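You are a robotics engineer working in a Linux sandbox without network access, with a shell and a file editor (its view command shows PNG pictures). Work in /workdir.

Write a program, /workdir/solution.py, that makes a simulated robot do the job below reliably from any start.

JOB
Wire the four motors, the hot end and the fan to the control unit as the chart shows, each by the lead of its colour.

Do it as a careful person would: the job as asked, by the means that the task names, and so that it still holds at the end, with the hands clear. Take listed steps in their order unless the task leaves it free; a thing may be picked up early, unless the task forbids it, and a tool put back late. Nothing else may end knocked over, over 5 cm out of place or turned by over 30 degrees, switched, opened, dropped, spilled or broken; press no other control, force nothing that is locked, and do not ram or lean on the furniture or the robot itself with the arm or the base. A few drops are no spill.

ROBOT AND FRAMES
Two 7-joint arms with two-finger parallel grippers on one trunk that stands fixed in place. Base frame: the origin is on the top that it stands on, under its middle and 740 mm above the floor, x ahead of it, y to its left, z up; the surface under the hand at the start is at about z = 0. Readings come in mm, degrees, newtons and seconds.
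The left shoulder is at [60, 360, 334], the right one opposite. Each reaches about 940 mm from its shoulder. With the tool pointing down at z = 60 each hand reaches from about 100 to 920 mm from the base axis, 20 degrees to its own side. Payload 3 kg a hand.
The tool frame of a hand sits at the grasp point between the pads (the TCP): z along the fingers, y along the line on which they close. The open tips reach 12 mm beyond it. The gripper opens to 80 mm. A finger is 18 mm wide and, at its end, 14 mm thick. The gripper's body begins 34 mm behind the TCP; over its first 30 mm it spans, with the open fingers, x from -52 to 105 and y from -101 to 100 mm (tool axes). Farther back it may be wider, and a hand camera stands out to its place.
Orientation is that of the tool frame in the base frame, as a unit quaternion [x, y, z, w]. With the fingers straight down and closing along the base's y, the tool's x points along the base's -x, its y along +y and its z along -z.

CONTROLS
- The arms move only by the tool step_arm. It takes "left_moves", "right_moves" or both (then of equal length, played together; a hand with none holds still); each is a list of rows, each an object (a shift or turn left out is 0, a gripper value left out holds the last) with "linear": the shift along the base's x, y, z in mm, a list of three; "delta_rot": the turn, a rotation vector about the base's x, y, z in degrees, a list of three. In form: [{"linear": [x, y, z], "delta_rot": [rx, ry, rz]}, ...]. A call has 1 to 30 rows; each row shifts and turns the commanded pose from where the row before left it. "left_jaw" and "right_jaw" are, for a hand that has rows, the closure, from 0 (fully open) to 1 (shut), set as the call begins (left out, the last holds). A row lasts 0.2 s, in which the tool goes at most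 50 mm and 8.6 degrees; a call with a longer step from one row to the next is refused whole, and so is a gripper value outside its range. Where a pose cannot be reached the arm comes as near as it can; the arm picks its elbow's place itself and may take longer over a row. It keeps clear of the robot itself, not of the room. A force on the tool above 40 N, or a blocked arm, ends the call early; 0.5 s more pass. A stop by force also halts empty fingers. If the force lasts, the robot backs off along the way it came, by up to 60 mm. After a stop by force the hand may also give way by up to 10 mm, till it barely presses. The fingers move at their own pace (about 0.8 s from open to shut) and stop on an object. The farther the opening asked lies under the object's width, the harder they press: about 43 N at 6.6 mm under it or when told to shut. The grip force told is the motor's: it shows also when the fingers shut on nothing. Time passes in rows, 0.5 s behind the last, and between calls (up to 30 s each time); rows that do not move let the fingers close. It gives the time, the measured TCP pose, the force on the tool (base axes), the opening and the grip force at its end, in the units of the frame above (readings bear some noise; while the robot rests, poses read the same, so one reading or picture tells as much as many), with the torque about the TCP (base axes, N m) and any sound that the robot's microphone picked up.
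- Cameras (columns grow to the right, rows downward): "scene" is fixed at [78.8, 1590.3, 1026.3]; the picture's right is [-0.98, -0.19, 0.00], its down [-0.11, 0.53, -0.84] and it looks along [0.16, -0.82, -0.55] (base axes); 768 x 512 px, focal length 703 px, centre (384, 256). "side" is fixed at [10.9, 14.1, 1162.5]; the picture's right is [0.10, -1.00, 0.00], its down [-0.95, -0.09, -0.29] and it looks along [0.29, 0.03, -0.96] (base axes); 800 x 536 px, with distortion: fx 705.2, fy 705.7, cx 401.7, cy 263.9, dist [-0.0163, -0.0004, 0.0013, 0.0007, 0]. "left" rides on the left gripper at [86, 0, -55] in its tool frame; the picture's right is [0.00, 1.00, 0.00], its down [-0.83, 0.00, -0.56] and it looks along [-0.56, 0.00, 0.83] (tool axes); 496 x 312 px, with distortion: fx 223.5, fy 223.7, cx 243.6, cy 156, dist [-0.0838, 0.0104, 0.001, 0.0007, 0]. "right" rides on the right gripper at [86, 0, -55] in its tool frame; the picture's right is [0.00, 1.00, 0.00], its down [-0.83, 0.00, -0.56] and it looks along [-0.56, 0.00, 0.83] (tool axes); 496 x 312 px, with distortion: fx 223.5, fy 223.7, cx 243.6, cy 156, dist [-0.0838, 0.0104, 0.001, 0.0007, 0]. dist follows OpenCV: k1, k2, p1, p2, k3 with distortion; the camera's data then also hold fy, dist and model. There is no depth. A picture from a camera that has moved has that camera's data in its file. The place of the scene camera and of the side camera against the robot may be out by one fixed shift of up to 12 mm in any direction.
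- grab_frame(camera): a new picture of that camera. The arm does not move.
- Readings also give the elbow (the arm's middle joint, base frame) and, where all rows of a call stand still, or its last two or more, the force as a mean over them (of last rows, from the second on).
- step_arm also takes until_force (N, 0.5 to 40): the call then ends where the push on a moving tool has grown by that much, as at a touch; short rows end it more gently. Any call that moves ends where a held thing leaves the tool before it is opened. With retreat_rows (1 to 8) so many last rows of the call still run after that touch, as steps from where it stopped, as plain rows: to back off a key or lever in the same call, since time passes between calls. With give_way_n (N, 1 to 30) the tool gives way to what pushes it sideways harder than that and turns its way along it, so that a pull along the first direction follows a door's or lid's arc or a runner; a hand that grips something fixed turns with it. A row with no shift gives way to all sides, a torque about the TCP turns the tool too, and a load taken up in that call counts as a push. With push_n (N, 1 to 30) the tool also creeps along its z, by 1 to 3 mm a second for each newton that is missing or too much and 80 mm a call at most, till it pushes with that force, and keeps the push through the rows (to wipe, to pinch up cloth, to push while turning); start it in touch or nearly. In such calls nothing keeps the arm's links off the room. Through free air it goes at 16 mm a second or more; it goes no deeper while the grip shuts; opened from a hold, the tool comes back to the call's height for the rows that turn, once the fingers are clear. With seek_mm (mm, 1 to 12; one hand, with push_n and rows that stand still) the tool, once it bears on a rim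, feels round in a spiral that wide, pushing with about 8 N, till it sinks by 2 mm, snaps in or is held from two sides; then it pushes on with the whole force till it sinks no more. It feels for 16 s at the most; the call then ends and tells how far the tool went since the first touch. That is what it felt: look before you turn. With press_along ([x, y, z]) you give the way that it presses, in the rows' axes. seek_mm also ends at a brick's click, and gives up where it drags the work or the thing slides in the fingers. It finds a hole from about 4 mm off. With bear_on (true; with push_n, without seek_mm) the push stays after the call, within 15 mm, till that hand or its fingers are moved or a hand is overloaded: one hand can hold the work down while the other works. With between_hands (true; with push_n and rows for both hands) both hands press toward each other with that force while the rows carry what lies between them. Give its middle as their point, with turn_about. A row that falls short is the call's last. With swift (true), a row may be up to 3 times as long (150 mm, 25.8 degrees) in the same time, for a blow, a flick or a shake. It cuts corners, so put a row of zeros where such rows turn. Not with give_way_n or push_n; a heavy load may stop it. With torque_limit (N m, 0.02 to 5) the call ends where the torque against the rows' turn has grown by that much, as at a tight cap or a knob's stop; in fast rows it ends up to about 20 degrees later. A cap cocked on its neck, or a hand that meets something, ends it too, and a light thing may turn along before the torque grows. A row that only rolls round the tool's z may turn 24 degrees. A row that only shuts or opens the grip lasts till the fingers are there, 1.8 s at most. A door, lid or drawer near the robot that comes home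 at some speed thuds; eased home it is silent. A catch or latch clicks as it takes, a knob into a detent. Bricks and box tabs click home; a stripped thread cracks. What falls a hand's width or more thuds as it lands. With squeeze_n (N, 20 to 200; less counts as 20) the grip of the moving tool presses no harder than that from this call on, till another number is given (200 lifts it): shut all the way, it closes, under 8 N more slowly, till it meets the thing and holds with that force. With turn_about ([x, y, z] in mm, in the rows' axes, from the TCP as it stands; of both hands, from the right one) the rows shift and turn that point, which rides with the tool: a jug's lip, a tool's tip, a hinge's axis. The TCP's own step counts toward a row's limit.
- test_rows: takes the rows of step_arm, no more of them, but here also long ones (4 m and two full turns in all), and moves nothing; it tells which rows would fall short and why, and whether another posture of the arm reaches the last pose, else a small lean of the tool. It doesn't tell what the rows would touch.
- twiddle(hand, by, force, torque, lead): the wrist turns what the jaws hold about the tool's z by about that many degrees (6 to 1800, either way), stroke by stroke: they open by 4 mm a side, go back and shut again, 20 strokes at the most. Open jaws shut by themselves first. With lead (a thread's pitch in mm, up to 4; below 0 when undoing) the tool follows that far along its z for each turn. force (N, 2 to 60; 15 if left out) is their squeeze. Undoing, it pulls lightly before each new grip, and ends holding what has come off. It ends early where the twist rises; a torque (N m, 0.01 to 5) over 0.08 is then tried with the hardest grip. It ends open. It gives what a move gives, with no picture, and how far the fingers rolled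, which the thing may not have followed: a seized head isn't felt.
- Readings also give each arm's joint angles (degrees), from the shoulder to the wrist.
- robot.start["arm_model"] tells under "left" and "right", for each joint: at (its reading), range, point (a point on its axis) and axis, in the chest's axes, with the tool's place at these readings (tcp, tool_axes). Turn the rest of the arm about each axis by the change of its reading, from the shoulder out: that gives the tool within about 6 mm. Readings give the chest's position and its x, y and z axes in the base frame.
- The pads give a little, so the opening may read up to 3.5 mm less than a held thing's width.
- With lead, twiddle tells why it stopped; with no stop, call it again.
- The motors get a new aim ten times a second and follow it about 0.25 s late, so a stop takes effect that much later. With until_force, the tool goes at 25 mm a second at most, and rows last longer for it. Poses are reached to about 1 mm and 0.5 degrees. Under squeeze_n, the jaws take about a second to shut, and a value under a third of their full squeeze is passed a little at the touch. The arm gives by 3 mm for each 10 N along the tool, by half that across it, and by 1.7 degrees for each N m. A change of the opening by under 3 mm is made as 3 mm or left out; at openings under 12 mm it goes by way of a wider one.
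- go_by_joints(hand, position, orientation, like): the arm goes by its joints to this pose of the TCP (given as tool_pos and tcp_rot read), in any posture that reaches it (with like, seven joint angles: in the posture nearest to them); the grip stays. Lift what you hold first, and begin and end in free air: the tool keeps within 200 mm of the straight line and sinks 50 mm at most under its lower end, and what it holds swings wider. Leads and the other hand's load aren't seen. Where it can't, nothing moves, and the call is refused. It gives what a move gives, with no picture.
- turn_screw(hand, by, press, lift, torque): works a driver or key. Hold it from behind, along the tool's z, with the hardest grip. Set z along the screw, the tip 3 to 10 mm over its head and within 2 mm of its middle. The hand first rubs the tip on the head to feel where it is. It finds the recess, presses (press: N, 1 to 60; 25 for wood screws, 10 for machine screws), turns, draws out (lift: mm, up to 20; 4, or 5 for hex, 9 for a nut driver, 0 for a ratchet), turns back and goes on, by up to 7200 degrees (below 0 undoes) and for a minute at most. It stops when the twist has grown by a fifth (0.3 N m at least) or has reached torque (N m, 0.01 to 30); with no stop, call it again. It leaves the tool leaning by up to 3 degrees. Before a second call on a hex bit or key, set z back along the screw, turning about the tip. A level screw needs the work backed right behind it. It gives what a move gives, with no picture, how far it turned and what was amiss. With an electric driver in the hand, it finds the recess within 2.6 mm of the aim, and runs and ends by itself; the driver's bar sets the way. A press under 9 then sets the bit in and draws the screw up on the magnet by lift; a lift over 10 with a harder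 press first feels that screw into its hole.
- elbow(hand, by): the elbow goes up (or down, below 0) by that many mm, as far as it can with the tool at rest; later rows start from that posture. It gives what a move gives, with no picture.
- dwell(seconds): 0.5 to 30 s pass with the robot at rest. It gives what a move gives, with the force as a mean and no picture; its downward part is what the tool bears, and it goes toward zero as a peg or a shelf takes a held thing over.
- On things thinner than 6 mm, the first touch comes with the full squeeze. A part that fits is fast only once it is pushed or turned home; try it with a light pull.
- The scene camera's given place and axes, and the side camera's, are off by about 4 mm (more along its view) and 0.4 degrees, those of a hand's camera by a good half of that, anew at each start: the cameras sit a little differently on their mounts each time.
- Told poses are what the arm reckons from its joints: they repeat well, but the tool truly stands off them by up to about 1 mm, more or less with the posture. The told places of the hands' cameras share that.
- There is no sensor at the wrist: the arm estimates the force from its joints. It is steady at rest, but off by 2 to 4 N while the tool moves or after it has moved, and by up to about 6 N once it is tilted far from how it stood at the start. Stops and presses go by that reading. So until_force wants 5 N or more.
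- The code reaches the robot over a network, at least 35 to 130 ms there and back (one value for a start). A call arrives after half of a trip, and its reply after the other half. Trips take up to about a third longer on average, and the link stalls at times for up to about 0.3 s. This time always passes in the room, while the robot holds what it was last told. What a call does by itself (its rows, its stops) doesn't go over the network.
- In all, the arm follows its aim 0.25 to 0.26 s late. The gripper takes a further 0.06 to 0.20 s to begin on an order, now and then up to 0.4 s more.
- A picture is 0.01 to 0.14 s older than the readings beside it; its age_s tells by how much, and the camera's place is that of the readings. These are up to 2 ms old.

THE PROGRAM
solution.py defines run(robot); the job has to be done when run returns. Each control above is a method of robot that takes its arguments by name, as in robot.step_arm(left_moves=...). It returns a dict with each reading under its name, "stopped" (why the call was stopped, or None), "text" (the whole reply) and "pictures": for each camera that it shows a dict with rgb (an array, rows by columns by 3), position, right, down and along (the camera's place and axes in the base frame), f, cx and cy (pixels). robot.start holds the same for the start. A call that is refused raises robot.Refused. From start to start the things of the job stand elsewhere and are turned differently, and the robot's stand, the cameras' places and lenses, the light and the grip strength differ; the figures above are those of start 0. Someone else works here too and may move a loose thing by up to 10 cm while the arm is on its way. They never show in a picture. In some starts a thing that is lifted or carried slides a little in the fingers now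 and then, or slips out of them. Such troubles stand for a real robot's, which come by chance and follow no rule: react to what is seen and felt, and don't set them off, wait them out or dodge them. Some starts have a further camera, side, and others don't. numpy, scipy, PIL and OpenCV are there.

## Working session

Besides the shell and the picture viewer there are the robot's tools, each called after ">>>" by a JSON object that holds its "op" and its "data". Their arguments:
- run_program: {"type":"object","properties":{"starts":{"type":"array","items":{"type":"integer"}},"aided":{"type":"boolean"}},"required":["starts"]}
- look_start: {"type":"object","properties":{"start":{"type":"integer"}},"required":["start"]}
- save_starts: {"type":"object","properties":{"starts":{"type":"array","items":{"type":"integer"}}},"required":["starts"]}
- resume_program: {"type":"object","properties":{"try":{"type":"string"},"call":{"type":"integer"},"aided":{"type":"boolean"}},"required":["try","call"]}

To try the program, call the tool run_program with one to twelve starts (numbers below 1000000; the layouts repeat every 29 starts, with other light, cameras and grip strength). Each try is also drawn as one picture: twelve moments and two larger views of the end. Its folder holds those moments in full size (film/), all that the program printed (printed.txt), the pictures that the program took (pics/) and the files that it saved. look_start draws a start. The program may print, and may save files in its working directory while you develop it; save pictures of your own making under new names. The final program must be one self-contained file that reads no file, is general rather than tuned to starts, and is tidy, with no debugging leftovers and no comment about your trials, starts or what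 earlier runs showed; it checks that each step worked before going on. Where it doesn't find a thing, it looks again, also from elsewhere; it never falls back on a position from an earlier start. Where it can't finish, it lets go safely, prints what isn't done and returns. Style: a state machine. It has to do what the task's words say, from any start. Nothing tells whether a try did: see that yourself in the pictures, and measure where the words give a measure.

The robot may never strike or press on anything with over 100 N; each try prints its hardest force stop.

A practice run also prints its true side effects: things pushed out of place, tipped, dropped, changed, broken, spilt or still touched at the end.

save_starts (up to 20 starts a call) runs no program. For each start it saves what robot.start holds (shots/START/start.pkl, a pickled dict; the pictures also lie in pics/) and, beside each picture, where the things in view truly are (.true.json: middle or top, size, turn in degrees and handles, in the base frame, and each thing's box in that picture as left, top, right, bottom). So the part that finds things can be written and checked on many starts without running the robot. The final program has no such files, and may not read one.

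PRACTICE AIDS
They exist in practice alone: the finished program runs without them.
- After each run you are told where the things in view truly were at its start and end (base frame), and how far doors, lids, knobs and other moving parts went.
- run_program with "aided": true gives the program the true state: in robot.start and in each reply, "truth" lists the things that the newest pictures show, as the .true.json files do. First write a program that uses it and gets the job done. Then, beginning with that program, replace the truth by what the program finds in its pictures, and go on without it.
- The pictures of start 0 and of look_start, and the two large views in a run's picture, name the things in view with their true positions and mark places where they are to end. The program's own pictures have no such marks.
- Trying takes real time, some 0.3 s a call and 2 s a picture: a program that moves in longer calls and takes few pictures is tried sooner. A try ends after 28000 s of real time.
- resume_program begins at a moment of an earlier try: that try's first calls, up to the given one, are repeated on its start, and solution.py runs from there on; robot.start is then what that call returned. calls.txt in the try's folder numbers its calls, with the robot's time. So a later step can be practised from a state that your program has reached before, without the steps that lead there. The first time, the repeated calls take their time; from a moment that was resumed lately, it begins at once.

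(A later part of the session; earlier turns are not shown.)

```bash
cd /workdir; cat dev/parts/10_geometry.py dev/parts/20_arm.py
```

```text
"""Wire the four motors, the hot end and the fan of the test rig to its control unit.

Lengths are in mm and angles in degrees. A yaw is the direction in which a plug's tongue
points, or in which the hand would push a plug that it holds; 0 is the base's x.
"""
from collections import namedtuple
from itertools import permutations, product

import cv2
import numpy as np
from scipy import ndimage
from scipy.sparse.csgraph import dijkstra
from scipy.spatial import cKDTree
from scipy.spatial.transform import Rotation

# --------------------------------------------------------------------------- the job

# The wiring chart: a lead's hue, the places of its two sockets along the rig (measured from
# the control unit's middle), the width of its tongues and the hand on its device's side.
Wire = namedtuple('Wire', 'name hue device unit tongue hand')
CHART = {
    'red': Wire('motor X', 2, 150, 80, 12, 'left'),
    'green': Wire('motor Y', 133, 310, 48, 12, 'left'),
    'blue': Wire('motor Z', 220, 230, 16, 12, 'left'),
    'yellow': Wire('motor E', 50, -230, -16, 12, 'right'),
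    'orange': Wire('hot end', 24, -310, -48, 8, 'right'),
    'purple': Wire('fan', 272, -150, -80, 8, 'right'),
}
COLOURS = tuple(CHART)
ENDS = ('device', 'unit')
SIDES = {'left': 1, 'right': -1}

SOCKET_Z = 37.0                 # height of the sockets' middles
PLUG_Z = 5.5                    # height of the middle of a plug that lies flat
TONGUE = 18.0                   # from a plug's middle to the end of its tongue
FLAT = (13.5, 16.4)             # the jaws' opening on a plug that lies flat between the pads
UP = np.array([0.0, 0.0, 1.0])


class Setback(Exception):
    """A step did not work out."""


# --------------------------------------------------------------------------- geometry

def turn(yaw=0.0, pitch=0.0, roll=0.0):
    """The axes of a thing that points along yaw, with its nose raised by pitch."""
    (cy, cp, cr), (sy, sp, sr) = (f(np.radians([yaw, pitch, roll])) for f in (np.cos, np.sin))
    return (np.array([[cy, -sy, 0], [sy, cy, 0], [0, 0, 1]])
            @ np.array([[cp, 0, -sp], [0, 1, 0], [sp, 0, cp]])
            @ np.array([[1, 0, 0], [0, cr, -sr], [0, sr, cr]]))


def ahead(yaw):
    return np.array([np.cos(np.radians(yaw)), np.sin(np.radians(yaw)), 0.0])


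def bearing(vector):
    return np.degrees(np.arctan2(vector[1], vector[0]))


def unwrap(angle, near=0.0):
    return (angle - near + 180) % 360 - 180 + near


def at_height(point, z):
    return np.array([point[0], point[1], z], float)


def span(a, b):
    """Distance over the table."""
    return float(np.hypot(a[0] - b[0], a[1] - b[1]))


def lattice(*ranges):
    """All combinations of the given coordinates, as rows."""
    return np.stack(np.meshgrid(*ranges, indexing='ij'), -1).reshape(-1, len(ranges)).astype(float)


class Pose(namedtuple('Pose', 'p yaw tilt', defaults=(0.0, 0.0))):
    """A pose of the tool: fingers down, camera behind, finger tips swung forward by tilt."""

    @property
    def axes(self):
        return turn(self.yaw, self.tilt) * [-1, 1, -1]

    def shifted(self, shift):
        return self._replace(p=self.p + shift)

    def toward(self, other, share):
        return Pose(*(a + share * (b - a) for a, b in zip(self, other)))


class Rig:
    """The rig and what stands round it. Its origin is on the table under the middle of the
    control unit's sockets; x leads into the sockets."""

    HALF_LENGTH = 368
    WALL = -620
    # Boxes as x from, x to, y from, y to, top: plate, unit, devices, pulleys, fan, hot end.
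    BOXES = np.array(
        [(4, 90, -HALF_LENGTH, HALF_LENGTH, 20), (2, 90, -104, 104, 61)]
        + [(2, 60, w.device - 22, w.device + 22, 61) for w in CHART.values()]
        + [(20, 38, w.device - 12, w.device + 12, 81) for w in CHART.values() if w.tongue == 12]
        + [(39, 56, -172, -128, 101), (29, 56, -324, -296, 103)], float)

    def __init__(self, x, y, yaw):
        self.origin, self.yaw, self.axes = np.array([x, y, 0.0]), yaw, turn(yaw)

    def world(self, local):
        return np.asarray(local, float) @ self.axes.T + self.origin

    def local(self, points):
        return (np.asarray(points, float) - self.origin) @ self.axes

    def seat(self, colour, end):
        """Where the middle of a plug is when it is home in this socket."""
        return self.world([-10, getattr(CHART[colour], end), SOCKET_Z])

    def touches(self, points, margin):
        """Does a point come within margin of the rig, the chart behind it or the wall?"""
        x, y, z = self.local(points).T[:, :, None]
        x0, x1, y0, y1, top = self.BOXES.T
        rig = (x > x0 - margin) & (x < x1 + margin) & (y > y0 - margin) & (y < y1 + margin) \
            & (z < top + margin)
        chart = (x > 80 + 0.35 * z - margin) & (abs(y) < 340) & (z < 320)
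        return bool(rig.any() or chart.any() or (y < self.WALL + 15 + margin).any())


# --------------------------------------------------------------------------- the arms

class Arm:
    """An arm with its hand: a model to try moves on, and the moves themselves."""

    # Points on the hand's outside, in the tool frame: fingers, body, motor block, camera, wrist.
    HULL = np.vstack([
        lattice([-9, 9], [-27, -9, 9, 27], [12, -12]),
        lattice([-22, 0, 22], np.linspace(-101, 101, 15), [-34]),
        lattice([-30, 30], [-101, 101], [-90]),
        lattice([-52, -37], [-16, 0, 16], [-44]),
        lattice([60, 85, 105], [-24, 0, 24], [-38]),
        lattice([-60, 60], [-60, 60], [-150, -300])])
    STILL = [{'linear': [0, 0, 0]}]

    def __init__(self, robot, name):
        self.robot, self.name, self.side = robot, name, SIDES[name]
        self.reading = robot.start
        self.rig = self.partner = None
        self.neighbour = np.zeros((0, 4))
        self.mount = np.zeros(3)
        model, chest = robot.start['arm_model'][name], np.array(robot.start['chest position'])
        self.rest = np.array(model['at'])
        self.limits = np.array(model['range']).T
        self.pivots = np.array(model['point']) + chest
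        self.hinges = np.array(model['axis']) / np.linalg.norm(model['axis'], axis=1)[:, None]
        self.rest_tcp = np.array(model['tcp']) + chest
        self.rest_axes = np.array(model['tool_axes']).T
        self.shoulder = self.pivots[0]

    # ---- readings

    def read(self, what):
        return self.reading[f'{self.name}_{what}']

    @property
    def joints(self):
        return np.array(self.read('joint angles'))

    @property
    def axes(self):
        return Rotation.from_quat(self.read('tcp_rot')).as_matrix()

    @property
    def frame(self):
        """The hand's upright frame: x the way a held plug points, z from the fingers to the wrist."""
        return self.axes * [-1, 1, -1]

    @property
    def pose(self):
        p, axes = np.array(self.read('tool_pos')), self.axes
        yaw = unwrap(bearing(axes[:, 1]) - 90, bearing(p - self.shoulder) + self.side * self.joints[6])
        return Pose(p, yaw, np.degrees(np.arctan2(axes[:, 2] @ ahead(yaw), -axes[2, 2])))

    def heard(self, sound):
        return sound in str(self.reading.get('heard'))

    # ---- the model

    def easy_yaw(self, p):
        """The yaw at p with the wrist in the middle of its range."""
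        return bearing(p - self.shoulder) + self.side * self.limits[:, 6].mean()

    def chain(self, joints):
        """The tool's place and axes and the joints' places and axes in this posture."""
        turns = Rotation.from_rotvec(self.hinges * np.radians(joints - self.rest)[:, None])
        axes, shift, pivots, hinges = np.eye(3), np.zeros(3), [], []
        for pivot, hinge, rotation in zip(self.pivots, self.hinges, turns.as_matrix()):
            pivots.append(axes @ pivot + shift)
            hinges.append(axes @ hinge)
            shift = shift + axes @ (pivot - rotation @ pivot)
            axes = axes @ rotation
        return axes @ self.rest_tcp + shift, axes @ self.rest_axes, np.array(pivots), np.array(hinges)

    def follow(self, joints, pose, rounds=5, ease=1.0):
        """The nearest posture with the tool at pose, or None if that is out of range.
        ease tells how readily each joint moves."""
        goal = pose.axes
        for _ in range(rounds):
            tcp, axes, pivots, hinges = self.chain(joints)
            error = np.r_[(pose.p - tcp) / 500, Rotation.from_matrix(goal @ axes.T).as_rotvec()]
            if abs(error).max() < 0.002:
                break
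            jacobian = ease * np.vstack([np.cross(hinges, tcp - pivots).T / 500, hinges.T])
            step = ease * np.degrees(jacobian.T @ np.linalg.solve(jacobian @ jacobian.T + 5e-4 * np.eye(6), error))
            joints = joints + step * min(1.0, 25 / abs(step).max())
        inside = (joints > self.limits[0] + 3).all() and (joints < self.limits[1] - 3).all()
        return joints if inside and abs(error).max() < 0.02 and joints[3] > 45 else None

    def posture(self, pose):
        """A posture for pose with the elbow up and the forearm hardly rolled, or None."""
        azimuth = bearing(pose.p - self.shoulder)
        seed = np.array([-self.side * azimuth, 0, 0, 140, 0, 40, self.side * (pose.yaw - azimuth)])
        return self.follow(seed, pose, rounds=20, ease=np.array([1, 1, 1, 1, 0.15, 1, 1]))

    def entry(self, poses):
        """The posture at the first pose from which the arm ends up best placed at the last."""
        joints = self.posture(poses[-1])
        for pose in self.steps(poses[-1], poses[-2::-1], 45):
            if joints is not None:
                joints = self.follow(joints, pose)
        return joints

    def outward(self, pose, most=np.inf, radius=345):
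        """The pose, moved away from the shoulder to where the arm is not folded up tight."""
        lack = np.clip(radius + 3 * max(pose.tilt, 0) - span(pose.p, self.shoulder), 0, most)
        return pose.shifted(lack * ahead(bearing(pose.p - self.shoulder)))

    def balls(self, joints):
        """The whole arm as balls (x, y, z, radius), for the other arm to keep off."""
        tcp, axes, pivots, _ = self.chain(joints)
        spine = [at_height(self.shoulder, 0), self.shoulder, pivots[3], pivots[5], tcp - 60 * axes[:, 2]]
        centres = np.vstack([np.linspace(a, b, 8) for a, b in zip(spine, spine[1:])])
        return np.column_stack([centres, np.repeat([112, 112, 85, 120], 8)])

    def fits(self, pose, margin):
        """Does the hand keep off the rig, the chart, the wall, the post and both arms?"""
        return self.is_clear(pose.p + self.HULL @ pose.axes.T, margin)

    def is_clear(self, hull, margin):
        post = np.hypot(np.maximum(hull[:, 0], 0), 1.45 * hull[:, 1]) < 86 + margin
        base = (np.hypot(*(hull - self.shoulder)[:, :2].T) < 112 + margin) & (hull[:, 2] < 450)
        neighbour = np.linalg.norm(hull[:, None] - self.neighbour[:, :3], axis=2) < self.neighbour[:, 3] + margin
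        return not (post.any() or base.any() or neighbour.any() or (self.rig and self.rig.touches(hull, margin)))

    def is_free(self, joints, margin):
        """Does the hand fit in this posture, with the elbow and the wrist off the wall?"""
        if joints is None:
            return False
        tcp, axes, pivots, _ = self.chain(joints)
        return (self.is_clear(tcp + self.HULL @ axes.T, margin)
                and not (self.rig and self.rig.local(pivots[3:])[:, 1].min() < Rig.WALL + 98))

    @staticmethod
    def steps(start, poses, stride):
        """Poses a row apart, in straight lines from start through poses."""
        out = []
        for pose in poses:
            count = max(np.linalg.norm(pose.p - start.p) / stride,
                        np.hypot(pose.yaw - start.yaw, pose.tilt - start.tilt) / 7.5)
            count = int(count) + 1
            out += [start.toward(pose, (k + 1) / count) for k in range(count)]
            start = pose
        return out

    def can_glide(self, joints, poses, margin=4.0):
        """Can the tool start at the first pose and go through the others in straight lines?"""
        for pose in [poses[0]] + self.steps(poses[0], poses[1:], 45):
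            if joints is not None:
                joints = self.follow(joints, pose)
            if not self.is_free(joints, margin):
                return False
        return True

    def route(self, start, goal, depth=2):
        """The stations by which the arm can go by its joints from start to goal, or None.
        Each of these is a pose with its posture."""
        if not self.is_free(goal[1], 2):
            return None
        if all(self.is_free(joints, 8) for joints in np.linspace(start[1], goal[1], 11)[1:-1]):
            return [goal]
        if depth:
            pose = self.outward(start[0].toward(goal[0], 0.5).shifted(30 * UP))
            first = self.route(start, (pose, self.posture(pose)), depth - 1)
            second = first and self.route(first[-1], goal, depth - 1)
            if second:
                return first + second
        return None

    # ---- moves

    def call(self, control, **arguments):
        try:
            self.reading = self.partner.reading = getattr(self.robot, control)(**arguments)
        except self.robot.Refused as refusal:
            raise Setback(f'the {self.name} arm refused a move: {refusal}') from None
        for arm in (self, self.partner):
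            arm.neighbour = arm.partner.balls(arm.partner.joints)
        return self.reading

    def play(self, rows, **options):
        return self.call('step_arm', **{f'{self.name}_moves': rows}, **options)

    def check_arrival(self, pose):
        if self.reading['stopped'] or np.linalg.norm(self.pose.p - pose.p) > 8:
            raise Setback(f'the {self.name} arm did not arrive: {self.reading["stopped"] or "out of reach"}')

    def travel(self, *poses):
        """Go to the first pose through free air: by the joints, to end in a fresh posture from
        which the other poses can be reached, or else straight."""
        pose = poses[0]
        try:
            for station, joints in self.route((self.pose, self.joints), (pose, self.entry(poses))) or []:
                self.call('go_by_joints', hand=self.name, position=station.p.tolist(), like=joints.tolist(),
                          orientation=Rotation.from_matrix(station.axes).as_quat().tolist())
                self.check_arrival(station)
            self.check_arrival(pose)
        except Setback:
            print('  travel fallback', self.name, self.pose, pose)  #DBG
            if not self.can_glide(self.joints, [self.pose, pose], margin=0):
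                raise
            self.glide(pose)

    def rows(self, steps):
        """The rows that lead from where the tool is through these poses."""
        rows, p, axes = [], self.pose.p, self.axes
        for pose in steps:
            rows.append({'linear': (pose.p - p).tolist(),
                         'delta_rot': Rotation.from_matrix(pose.axes @ axes.T).as_rotvec(degrees=True).tolist()})
            p, axes = pose.p, pose.axes
        return rows

    def glide(self, *poses, stride=45.0, until_force=None):
        """Go through poses in straight lines. With until_force, tell whether a touch ended it."""
        rows = self.rows(self.steps(self.pose, poses, stride))
        options = {'until_force': until_force} if until_force else {}
        for first in range(0, len(rows), 30):
            if self.play(rows[first:first + 30], **options)['stopped']:
                break
        if until_force:
            return bool(self.reading['stopped']) or np.linalg.norm(self.pose.p - poses[-1].p) > 4
        self.check_arrival(poses[-1])
        return False

    def glide_together(self, own, partners):
        """Go straight to one pose while the other hand goes straight to the other, in step."""
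        goals = {self: own, self.partner: partners}
        count = min(max(len(arm.steps(arm.pose, [goal], 30)) for arm, goal in goals.items()), 30)
        self.call('step_arm', **{f'{arm.name}_moves': arm.rows(arm.pose.toward(goal, (k + 1) / count) for k in range(count))
                                 for arm, goal in goals.items()})
        for arm, goal in goals.items():
            arm.check_arrival(goal)

    def lower(self, pose):
        """Come down to pose gently, and tell whether the hand met something well above it."""
        return self.glide(pose, stride=4, until_force=9) and self.pose.p[2] > pose.p[2] + 2.5

    def grip(self, opening, **options):
        """Drive the jaws to this opening and tell where they stopped."""
        self.play(self.STILL, **{f'{self.name}_jaw': 1 - opening / 80}, **options)
        return self.read('width')

    def look(self, tag=''):
        picture = self.robot.grab_frame(camera=self.name)
        dump(self, picture, tag)  #DBG
        return View(picture['pictures'][self.name], self.axes @ self.mount)
```

```bash
cd /workdir; cat dev/parts/36_survey.py dev/parts/40_plan.py dev/parts/debug.py
```

```text
class Survey:
    """The leads as overview pictures show them: cables as points, loose plugs, seated plugs."""

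    def __init__(self, views, rig, seated):
        self.views, self.rig = views, rig
        xs, ys = np.arange(-390, 160, 2.0), np.arange(-610, 611, 2.0)
        local = lattice(xs, ys, [3]).reshape(len(xs), len(ys), 3)
        grid = rig.world(local)
        ranges = np.array([np.where(view.shows(grid), np.linalg.norm(grid - view.origin, axis=2), np.inf)
                           for view in views])
        table = np.isfinite(ranges.min(0)) & ((local[..., 0] < -4) | (abs(local[..., 1]) > rig.HALF_LENGTH + 10))
        tints = np.array([np.choose(ranges.argmin(0), [view.sample(view.tints[colour], grid) for view in views])
                          for colour in COLOURS])
        self.cables, self.breaks, self.obstacles = {}, {}, {}
        for colour, tint in zip(COLOURS, tints):
            pieces, _ = ndimage.label(table & (tint > 0.1) & (tint == tints.max(0)), np.ones((3, 3)))
            lengths = np.array([0] + [2 * np.hypot(*pieces[box].shape) for box in ndimage.find_objects(pieces)])
            cable = lengths[pieces] > 14
            eyes = np.array([view.origin for view in views])[ranges.argmin(0)[cable]]
            self.cables[colour] = self.raised(grid[cable], eyes, [end for end in ENDS if (colour, end) in seated], colour)
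            self.breaks[colour] = max((lengths > 32).sum() - 1, 0)      # where other leads lie over it
        sightings = distinct([plug for view in views
                              for plug in spot_plugs(view, (rig.origin[0] - 130, view.origin[1]), (250, 400))
                              if plug.match > 0.17 and not self.is_at_socket(view, plug)])
        self.plugs = {colour: [plug for plug in sightings if plug.colour == colour][:3] for colour in COLOURS}

    def raised(self, points, eyes, ends, colour):
        """A cable's points, slid up along their lines of sight where it rises to a socket."""
        for end in ends:
            distance = np.linalg.norm((points - self.rig.seat(colour, end))[:, :2], axis=1)
            z = np.maximum(np.interp(distance, [45, 130], [SOCKET_Z, 0]), points[:, 2])
            points = eyes + (points - eyes) * ((eyes[:, 2] - z) / (eyes[:, 2] - points[:, 2]))[:, None]
        return points

    def is_at_socket(self, view, plug):
        """Is this sighting a plug in one of its sockets, mistaken for one on the table?"""
        raised = view.origin + (plug.p - view.origin) * (view.origin[2] - SOCKET_Z) / (view.origin[2] - PLUG_Z)
        return abs(unwrap(plug.yaw - self.rig.yaw)) < 40 and any(
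            span(raised, self.rig.seat(plug.colour, end)) < 14 for end in ENDS)

    def shows_empty(self, colour, end):
        """Is the place in front of this socket in view, without the band of its plug?"""
        shifts = lattice(np.arange(-4, 5), np.arange(-4, 5), [0])[:, None]
        band = self.rig.seat(colour, end) + (shifts + lattice([-6.4], [-5, 0, 5], [PLUG_Z])) @ self.rig.axes.T
        return max((view.sample(view.bands[colour], band).min(1).max()
                    for view in self.views if view.shows(band).all()), default=1) < 0.16

    def stations(self, colour, start, distances):
        """Follow a cable from start. Gives (distance, the place there as a plug that points back)."""
        points = np.vstack([start, self.cables[colour]])
        tree = cKDTree(points[:, :2])
        along = dijkstra(tree.sparse_distance_matrix(tree, 22), indices=0)
        for distance in distances:
            near, far = (points[abs(along - distance - offset) < 4] for offset in (-8, 8))
            if len(near) and len(far):
                near, far = near.mean(0), far.mean(0)
                yield distance, Plug(colour, (near + far) / 2, bearing(near - far), 1)

    def room(self, points, colour, cables=COLOURS):
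        """The distance, up to 60, from the points to the other leads' plugs and to these of their cables."""
        if (colour, cables) not in self.obstacles:
            things = [np.full((1, 3), 1e4)]
            for other in COLOURS:
                if other != colour:
                    things += [plug.p + PLUG_OUTLINE @ turn(plug.yaw).T for plug in self.plugs[other]]
                    things += [self.cables[other]] * (other in cables)
            self.obstacles[colour, cables] = cKDTree(np.vstack(things)[:, :2])
        return min(60.0, self.obstacles[colour, cables].query(np.reshape(points, (-1, 3))[:, :2])[0].min())


# --------------------------------------------------------------------------- planning

# A grip: how far behind and above the plug's middle the tool is, how far it is tilted, and the
# jaws' opening on the way down.
Grip = namedtuple('Grip', 'back above tilt opening', defaults=(26,))
# A task, of one of these kinds:
#   'pick'    grip the plug and lift its lead along path, to wire it
#   'pinch'   the same by any place on the lead, given as a plug that points the way the hand does
#   'unplug'  the same by a plug that has to be drawn out of a socket first
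#   'sweep'   push the cable along path
#   'press'   press the plug home
Task = namedtuple('Task', 'kind arm colour path plug grip', defaults=(None,) * 3)

SWEEP_Z = 14.0                  # the tool's height with the finger tips just off the table
STAND_OFF = 24                  # how far before its seat a plug is lined up
MOST_TILT = 21                  # tilted farther, the hand's camera would come near the table
SPREAD = 250                    # between the hands while each has one plug of a lead


def cheapest(option):
    """The key to sort options by; each begins with its cost."""
    return option[0]


def end_for(arm, colour):
    """The hand on the device's side plugs a lead in there, the other one at the control unit."""
    return 'device' if arm.name == CHART[colour].hand else 'unit'


def least_tilt(colour, end):
    """The hot end and the fan stand so high that the hand has to lean back from them."""
    return 12.0 if end == 'device' and CHART[colour].tongue < 12 else 0.0


def approach(arm, plug, grip):
    """The poses on the way down to a plug: two to look from, one just above it, the grasp."""
    yaw = unwrap(plug.yaw, arm.easy_yaw(plug.p))
    tilt = min(grip.tilt + np.clip(plug.pitch, -6, 12), MOST_TILT)
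    grasp = Pose(plug.p - grip.back * ahead(yaw) + grip.above * UP, yaw, tilt)
    return [arm.outward(grasp.shifted(110 * UP), 45), arm.outward(grasp.shifted(38 * UP), 18),
            grasp.shifted(22 * UP), grasp]


def hanger(arm, behind=0, sense=1):
    """Where a hand holds a lead up for the other one. It has the lead this far behind a plug,
    and points the same way as that plug (sense 1) or the other way (-1)."""
    return Pose(np.array([370, arm.side * 250, 700 - behind]), sense * arm.side * 90)


def dangling(catcher, colour):
    """Where the lower plug should hang then, with its top towards the hand that is to catch it."""
    return Plug(colour, np.array([370, -catcher.side * 180, 370]), catcher.side * 78, 1, -90)


def facing(plug, yaw):
    """A hanging plug can be taken from either face. Tell its pose by the one that looks most
    nearly along yaw or, if it leans, by the one that looks down."""
    other = plug._replace(yaw=plug.yaw + 180, pitch=-180 - plug.pitch, roll=-plug.roll)
    best = min(plug, other, key=lambda face: face.pitch if leans(face) else abs(unwrap(face.yaw - yaw)))
    return best._replace(yaw=unwrap(best.yaw, yaw))


def catching(arm, colour):
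    """The grip for a plug that hangs."""
    return Grip(8, 9.5, 10, 44) if least_tilt(colour, end_for(arm, colour)) else Grip(4, 9.5, 0, 44)


def reaching(arm, plug, distance=0.0):
    """The level hand's pose to catch a hanging plug, drawn back by this distance."""
    grip = catching(arm, plug.colour)
    return Pose(plug.p + turn(plug.yaw, plug.pitch) @ [-grip.back, 0, grip.above + distance],
                plug.yaw, plug.pitch + grip.tilt)


def in_hand(colour, grip):
    """A plug's pose in the hand's upright frame when it is held with this grip."""
    return Plug(colour, turn(0, -grip.tilt) @ [grip.back, 0, -grip.above], 0.0, 1.0, -grip.tilt)


def docking(arm, held):
    """The poses that bring a held plug over its socket, before it and home."""
    rig, end = arm.rig, end_for(arm, held.colour)
    tilt = np.clip(-held.pitch, least_tilt(held.colour, end), MOST_TILT)
    tongue = held.p + turn(0, held.pitch) @ [TONGUE, 0, 0]
    home = Pose(rig.seat(held.colour, end) + TONGUE * ahead(rig.yaw) - turn(rig.yaw, tilt) @ tongue, rig.yaw, tilt)
    before = home.shifted(-STAND_OFF * ahead(rig.yaw))
    return [Pose(before.p + 55 * UP, rig.yaw), before, home]


def abreast(arm, held):
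    """The way of both hands, side by side, that brings this one's plug down over its socket."""
    over = docking(arm, held)[0]
    beside = Pose(over.p + turn(over.yaw) @ [-10, -arm.side * SPREAD, 0], over.yaw)
    return [(over.shifted(90 * UP), beside.shifted(90 * UP)), (over, beside)]


class Record:
    """What has been done to a lead so far."""

    def __init__(self):
        self.seated = set()     # the ends at which it is plugged in
        self.tried = []         # the places at which it has been taken or pushed
        self.sweeps = 0


class Planner:
    """Chooses the next task from a survey. Every move is tried on the arm's model first."""

    def __init__(self, survey, arms, records):
        self.survey, self.rig, self.arms, self.records = survey, survey.rig, arms, records

    def next_task(self):
        options = [option for colour in COLOURS for option in self.options(colour)]
        holds = {task.colour: task.plug for _, task in sorted(options, key=cheapest, reverse=True)}
        options = [(cost + sum(self.burial(task, *hold) for hold in holds.items()), task) for cost, task in options]
        print('  options', [(round(c), t.colour, t.arm.name[0], t.kind) for c, t in sorted(options, key=lambda o: o[0])])  #DBG
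        for c, t in sorted(options, key=lambda o: o[0])[:1]: print('  plan', t.arm.name, t.colour, t.kind, round(c), t.plug and (t.plug.p[:2].round(), round(t.plug.yaw)), t.grip, t.path[-1].p[2].round(), round(t.path[-1].yaw))  #DBG
        return min(options, key=cheapest)[1] if options else None

    def options(self, colour):
        """What can be done for a lead, as (cost, task). One that is left half wired is begun
        afresh. Then come those near the rig that have to be moved, before any wiring lies over
        them, and then the others: those on top and those near the rig first."""
        record, cable = self.records[colour], self.survey.cables[colour]
        if len(record.seated) == 1:
            yield from self.unplug(colour)
        if record.seated or not len(cable):
            return
        plugs = sorted(self.survey.plugs[colour], key=lambda plug: self.setbacks(colour, plug.p) / 1500 - plug.match)[:2]
        depth = -self.rig.local(cable)[:, 0].mean()
        base = 0.3 * depth + 60 * min(self.survey.breaks[colour], 2)
        trouble, task = next((option for option in sorted(self.takes(colour, plugs), key=cheapest)
                              if self.can_take(option[1])), (0, None))
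        if task:
            yield base + trouble, task
        elif depth < 150:
            base -= 700
        if not task or trouble > 210:
            yield from ((base + 330 + 200 * record.sweeps, task) for task in self.sweep(colour, plugs))

    # ---- what is in the way

    def encloses(self, colour, points, margin):
        """Will one of the points lie in the loop that this lead makes once it is wired?"""
        wire, (x, y, _) = CHART[colour], self.rig.local(points).T
        width = abs(wire.device - wire.unit)
        across = (y - (wire.device + wire.unit) / 2) / (width / 2 + 20 + margin)
        return bool((np.hypot(across, x / (186 - 0.27 * width + margin)) < 1).any())

    def burial(self, task, colour, hold):
        """A cost for wiring a lead that will lie over another one, or round the place to take
        that one by. A lead that is drawn out from under a wired one may catch on it."""
        if task.kind == 'sweep' or colour == task.colour:
            return 0
        return (160 * self.encloses(task.colour, self.survey.cables[colour], 0)
                + 100 * bool(hold and self.encloses(task.colour, hold.p, 25)))

    def wired(self):
        return tuple(colour for colour in COLOURS if self.records[colour].seated)

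    def is_trapped(self, colour):
        """Does a lead that is plugged in lie across this one?"""
        return self.survey.room(self.survey.cables[colour], colour, cables=self.wired()) < 10

    def is_pinned(self, plug):
        """Does another lead lie across the plug or its tongue?"""
        return self.survey.room(plug.p + lattice(np.arange(-8, 21, 4), [-3, 3], [0]) @ turn(plug.yaw).T, plug.colour) < 4

    def setbacks(self, colour, place):
        """A cost for trying again what has been tried at this place."""
        return 110 * sum(span(place, earlier) < 25 for earlier in self.records[colour].tried)

    def finger_room(self, plug, cables=COLOURS, opening=26):
        """How far the open fingers would stay from the other leads at this plug."""
        prints = lattice([-13, -4, 5], np.outer([-1, 1], np.linspace(6, opening / 2 + 14, 4)).ravel(), [0])
        return self.survey.room(plug.p + prints @ turn(plug.yaw).T, plug.colour, cables)

    def crowding(self, plug):
        """A cost for other plugs or cables under the fingers, and for a cable across the plug."""
        return 400 * (self.finger_room(plug, cables=()) < 3) + 120 * self.is_pinned(plug) + 25 * (self.finger_room(plug) < 5)

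    # ---- taking a lead

    def lifting(self, kind, arm, hold, grip, behind=0, sense=1):
        """The task to peel a lead off the table, straight up from its middle, and let it hang."""
        cable, last = self.survey.cables[hold.colour], hanger(arm, behind, sense)
        middle = cable.mean(0) if len(cable) else hold.p
        top = Pose(at_height([max(middle[0], 320), middle[1]], 450), 0.7 * approach(arm, hold, grip)[0].yaw + 0.3 * last.yaw)
        return Task(kind, arm, hold.colour, [arm.outward(top, radius=430), last], hold, grip)

    def grips(self, plug, end):
        """The grips to try, the last one for a plug close to the rig. A tilted hand takes a plug
        by its rear, and any hand takes it higher up where a cable lies beside it."""
        above = 11.5 if self.finger_room(plug) < 5 else 10.3
        return [Grip(9, above, 9) if least_tilt(plug.colour, end) else Grip(2, above, 0), Grip(8, above, 15)]

    def pinches(self, colour, plug):
        """Where a lead could be pinched: (how far behind this plug, the place as a plug that
        points that way, the grip). A cable is pinched only where no other one lies near it."""
        if self.crowding(plug) < 100:
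            yield 0, plug, Grip(0, 10.5, 0)
        for behind, place in self.survey.stations(colour, plug.p, range(35, 130, 15)):
            if self.finger_room(place, opening=16) > 3:
                yield behind, place, Grip(0, 10.5, 0, 16)

    def takes(self, colour, plugs):
        """All ways (cost, task) to take a lead. The best is by a plug, with a grip to plug it in."""
        for plug in plugs:
            for arm in self.arms.values():
                cost = self.crowding(plug) + self.setbacks(colour, plug.p) + 0.05 * abs(span(plug.p, arm.shoulder) - 480)
                for rank, grip in enumerate(self.grips(plug, end_for(arm, colour))):
                    yield cost + 20 * rank, self.lifting('pick', arm, plug, grip)
            for behind, place, grip in self.pinches(colour, plug):
                cost = 130 + 0.4 * behind + self.setbacks(colour, place.p) - min(self.finger_room(place, opening=grip.opening), 15)
                for arm, sense in product(self.arms.values(), (1, -1)):
                    hold = place._replace(yaw=place.yaw + 90 - 90 * sense)
                    yield cost + 10 * (sense < 0), self.lifting('pinch', arm, hold, grip, behind, sense)

    @staticmethod
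    def feasible(arm, down, onward, margin=4.0):
        """Can the arm get to the first pose of down, go down, and go on from there?"""
        joints = arm.entry(down)
        return arm.can_glide(joints, [*down, *onward], margin) and arm.route((arm.pose, arm.joints), (down[0], joints))

    def can_take(self, task):
        down = approach(task.arm, task.plug, task.grip)
        return task.arm.fits(down[-1], 4) and self.feasible(task.arm, down, down[2::-2] + task.path)

    def unplug(self, colour):
        """The way (cost, task) to take a lead by the one plug that is in its socket."""
        end, = self.records[colour].seated
        arm = next(arm for arm in self.arms.values() if end_for(arm, colour) == end)
        plug = Plug(colour, arm.rig.seat(colour, end), arm.rig.yaw, 1)
        task = self.lifting('unplug', arm, plug, Grip(8, 10.3, least_tilt(colour, end), 21))
        if self.can_take(task):
            yield 4 * self.setbacks(colour, plug.p) - 1000, task

    # ---- pushing a lead to where it can be taken

    def slack(self, place):
        """How far a plug there would be inside the area where it is easy to take, up to 30."""
        return min(*(span(place, arm.shoulder) - 300 for arm in self.arms.values()),
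                   -110 - self.rig.local(place)[0], place[0] - 190, 30)

    def strokes(self, colour, plugs):
        """Strokes (cost, from, to) across a cable that would draw a plug to the open table.
        They keep off the leads that are plugged in."""
        fixed = cKDTree(np.vstack([np.full((1, 3), 1e4), *(self.survey.cables[other] for other in self.wired())])[:, :2])
        everything = cKDTree(np.vstack(list(self.survey.cables.values()))[:, :2])
        for point in self.survey.cables[colour][::7]:
            plug = min((plug.p for plug in plugs), key=lambda p: span(p, point), default=point)
            behind = span(point, plug)
            for sense, gap in lattice([-1, 1], [9, 12, 17, 24, 40]):
                way = sense * ahead(self.rig.yaw)
                start = at_height(point - gap * way, SWEEP_Z)
                prints = start + lattice([-9, -2, 5], [-14, -7, 0, 7, 14], [0]) @ turn(bearing(way)).T
                room = everything.query(prints[:, :2])[0].min()
                if room < 1.5 or self.survey.room(prints, None, cables=()) < 3:
                    continue
                cost = 0.3 * abs(behind - 80) + 40 * (behind < 35) - 6 * min(room, 9) + 0.2 * gap + self.setbacks(colour, start)
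                for length in (35, 55, 80, 110, 140):
                    line = np.linspace(start, start + (gap + length - 10) * way, 15)
                    if fixed.query(line[:, :2])[0].min() < 28:
                        break
                    drawn = plug + np.clip(1.05 - behind / 400, 0.3, 1) * length * way
                    dragged = 15 * (self.survey.room(line, colour) < 14) + 40 * (self.survey.room(line, colour, cables=()) < 30)
                    yield cost + dragged - 1.5 * self.slack(drawn) + 0.1 * length, start, line[-1]

    def sweep(self, colour, plugs):
        """The best task, if there is one, to push the cable with shut fingers."""
        strokes = [(cost + 30 * (arm.name != CHART[colour].hand), arm, start, end)
                   for cost, start, end in self.strokes(colour, plugs) for arm in self.arms.values()
                   if all(295 < span(p, arm.shoulder) < 790 for p in (start, end))]
        for _, arm, start, end in sorted(strokes, key=cheapest):
            for yaw, tilt, margin in [(0, 0, 4), (0, 13, 4), (0, MOST_TILT, 2), (-90 * arm.side, 0, 4)]:
                low = Pose(start + 0.14 * tilt * UP, self.rig.yaw + yaw, tilt)
                stop = Pose(end, low.yaw)
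                down = [arm.outward(low.shifted(110 * UP), 45), low.shifted(28 * UP), low]
                if arm.fits(low, margin) and arm.fits(stop, 4) and self.feasible(arm, down, [stop, stop.shifted(25 * UP)], margin):
                    return [Task('sweep', arm, colour, down + [stop])]
        return []


import pickle, time
_n=[0]; _t0=time.time()
np.set_printoptions(precision=1,suppress=True,linewidth=220,legacy='1.25')
def dump(arm, r, tag):
    d={'pic':r['pictures'][arm.name],'truth':r.get('truth'),'hand':arm.name,'tag':tag,'mount':arm.mount,'rig':arm.rig and (*arm.rig.origin[:2],arm.rig.yaw),
       'state':{k:v for k,v in arm.reading.items() if k not in('pictures','truth','arm_model')}}
    pickle.dump(d,open(f'd{_n[0]:03d}_{tag}.pkl','wb')); _n[0]+=1
def show(arm,tag):
    l=arm.reading; p=arm.pose
    print('   ',tag,p.p,round(p.yaw,1),round(p.tilt,1),'F',arm.read('ft_force'),'w',arm.read('width'),(l['stopped'] or '')[:50],l.get('heard',''))
def log(job,name):
    if max(a.reading['time_s'] for a in job.arms.values())>1100 and job.setbacks<job.MOST_SETBACKS and name=='survey': job.setbacks=job.MOST_SETBACKS; raise Setback('debug time limit')
    if name in('survey','recover','finish','inspect'): print(name,'t',max(a.reading['time_s'] for a in job.arms.values()),'real',round(time.time()-_t0),'d',_n[0],'seated',len(job.seated))
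import builtins
_log=open('log.txt','w')
def print(*a):
    builtins.print(*a,file=_log,flush=True)
    if a and isinstance(a[0],str) and not a[0].startswith((' ','survey','recover','inspect')): builtins.print(*a)
def why(self,poses,margin=4.0,j=None):
    j=self.posture(poses[0]) if j is None else j; last=j
    if j is None: return ('start',poses[0])
    for pose in [poses[0]]+self.steps(poses[0],poses[1:],45):
        j=self.follow(j,pose)
        if j is None: return ('ik',pose.p.round(),round(pose.yaw),round(pose.tilt),round(span(pose.p,self.shoulder)),last.round())
        if not self.is_free(j,margin):
            nb=self.neighbour; self.neighbour=np.zeros((0,4)); k=self.is_free(j,margin); self.neighbour=nb
            return ('other arm' if k else 'hit',self.rig.local(pose.p).round(),round(pose.yaw),round(pose.tilt),self.rig.local(self.chain(j)[2][3]).round(),j.round())
        last=j
```

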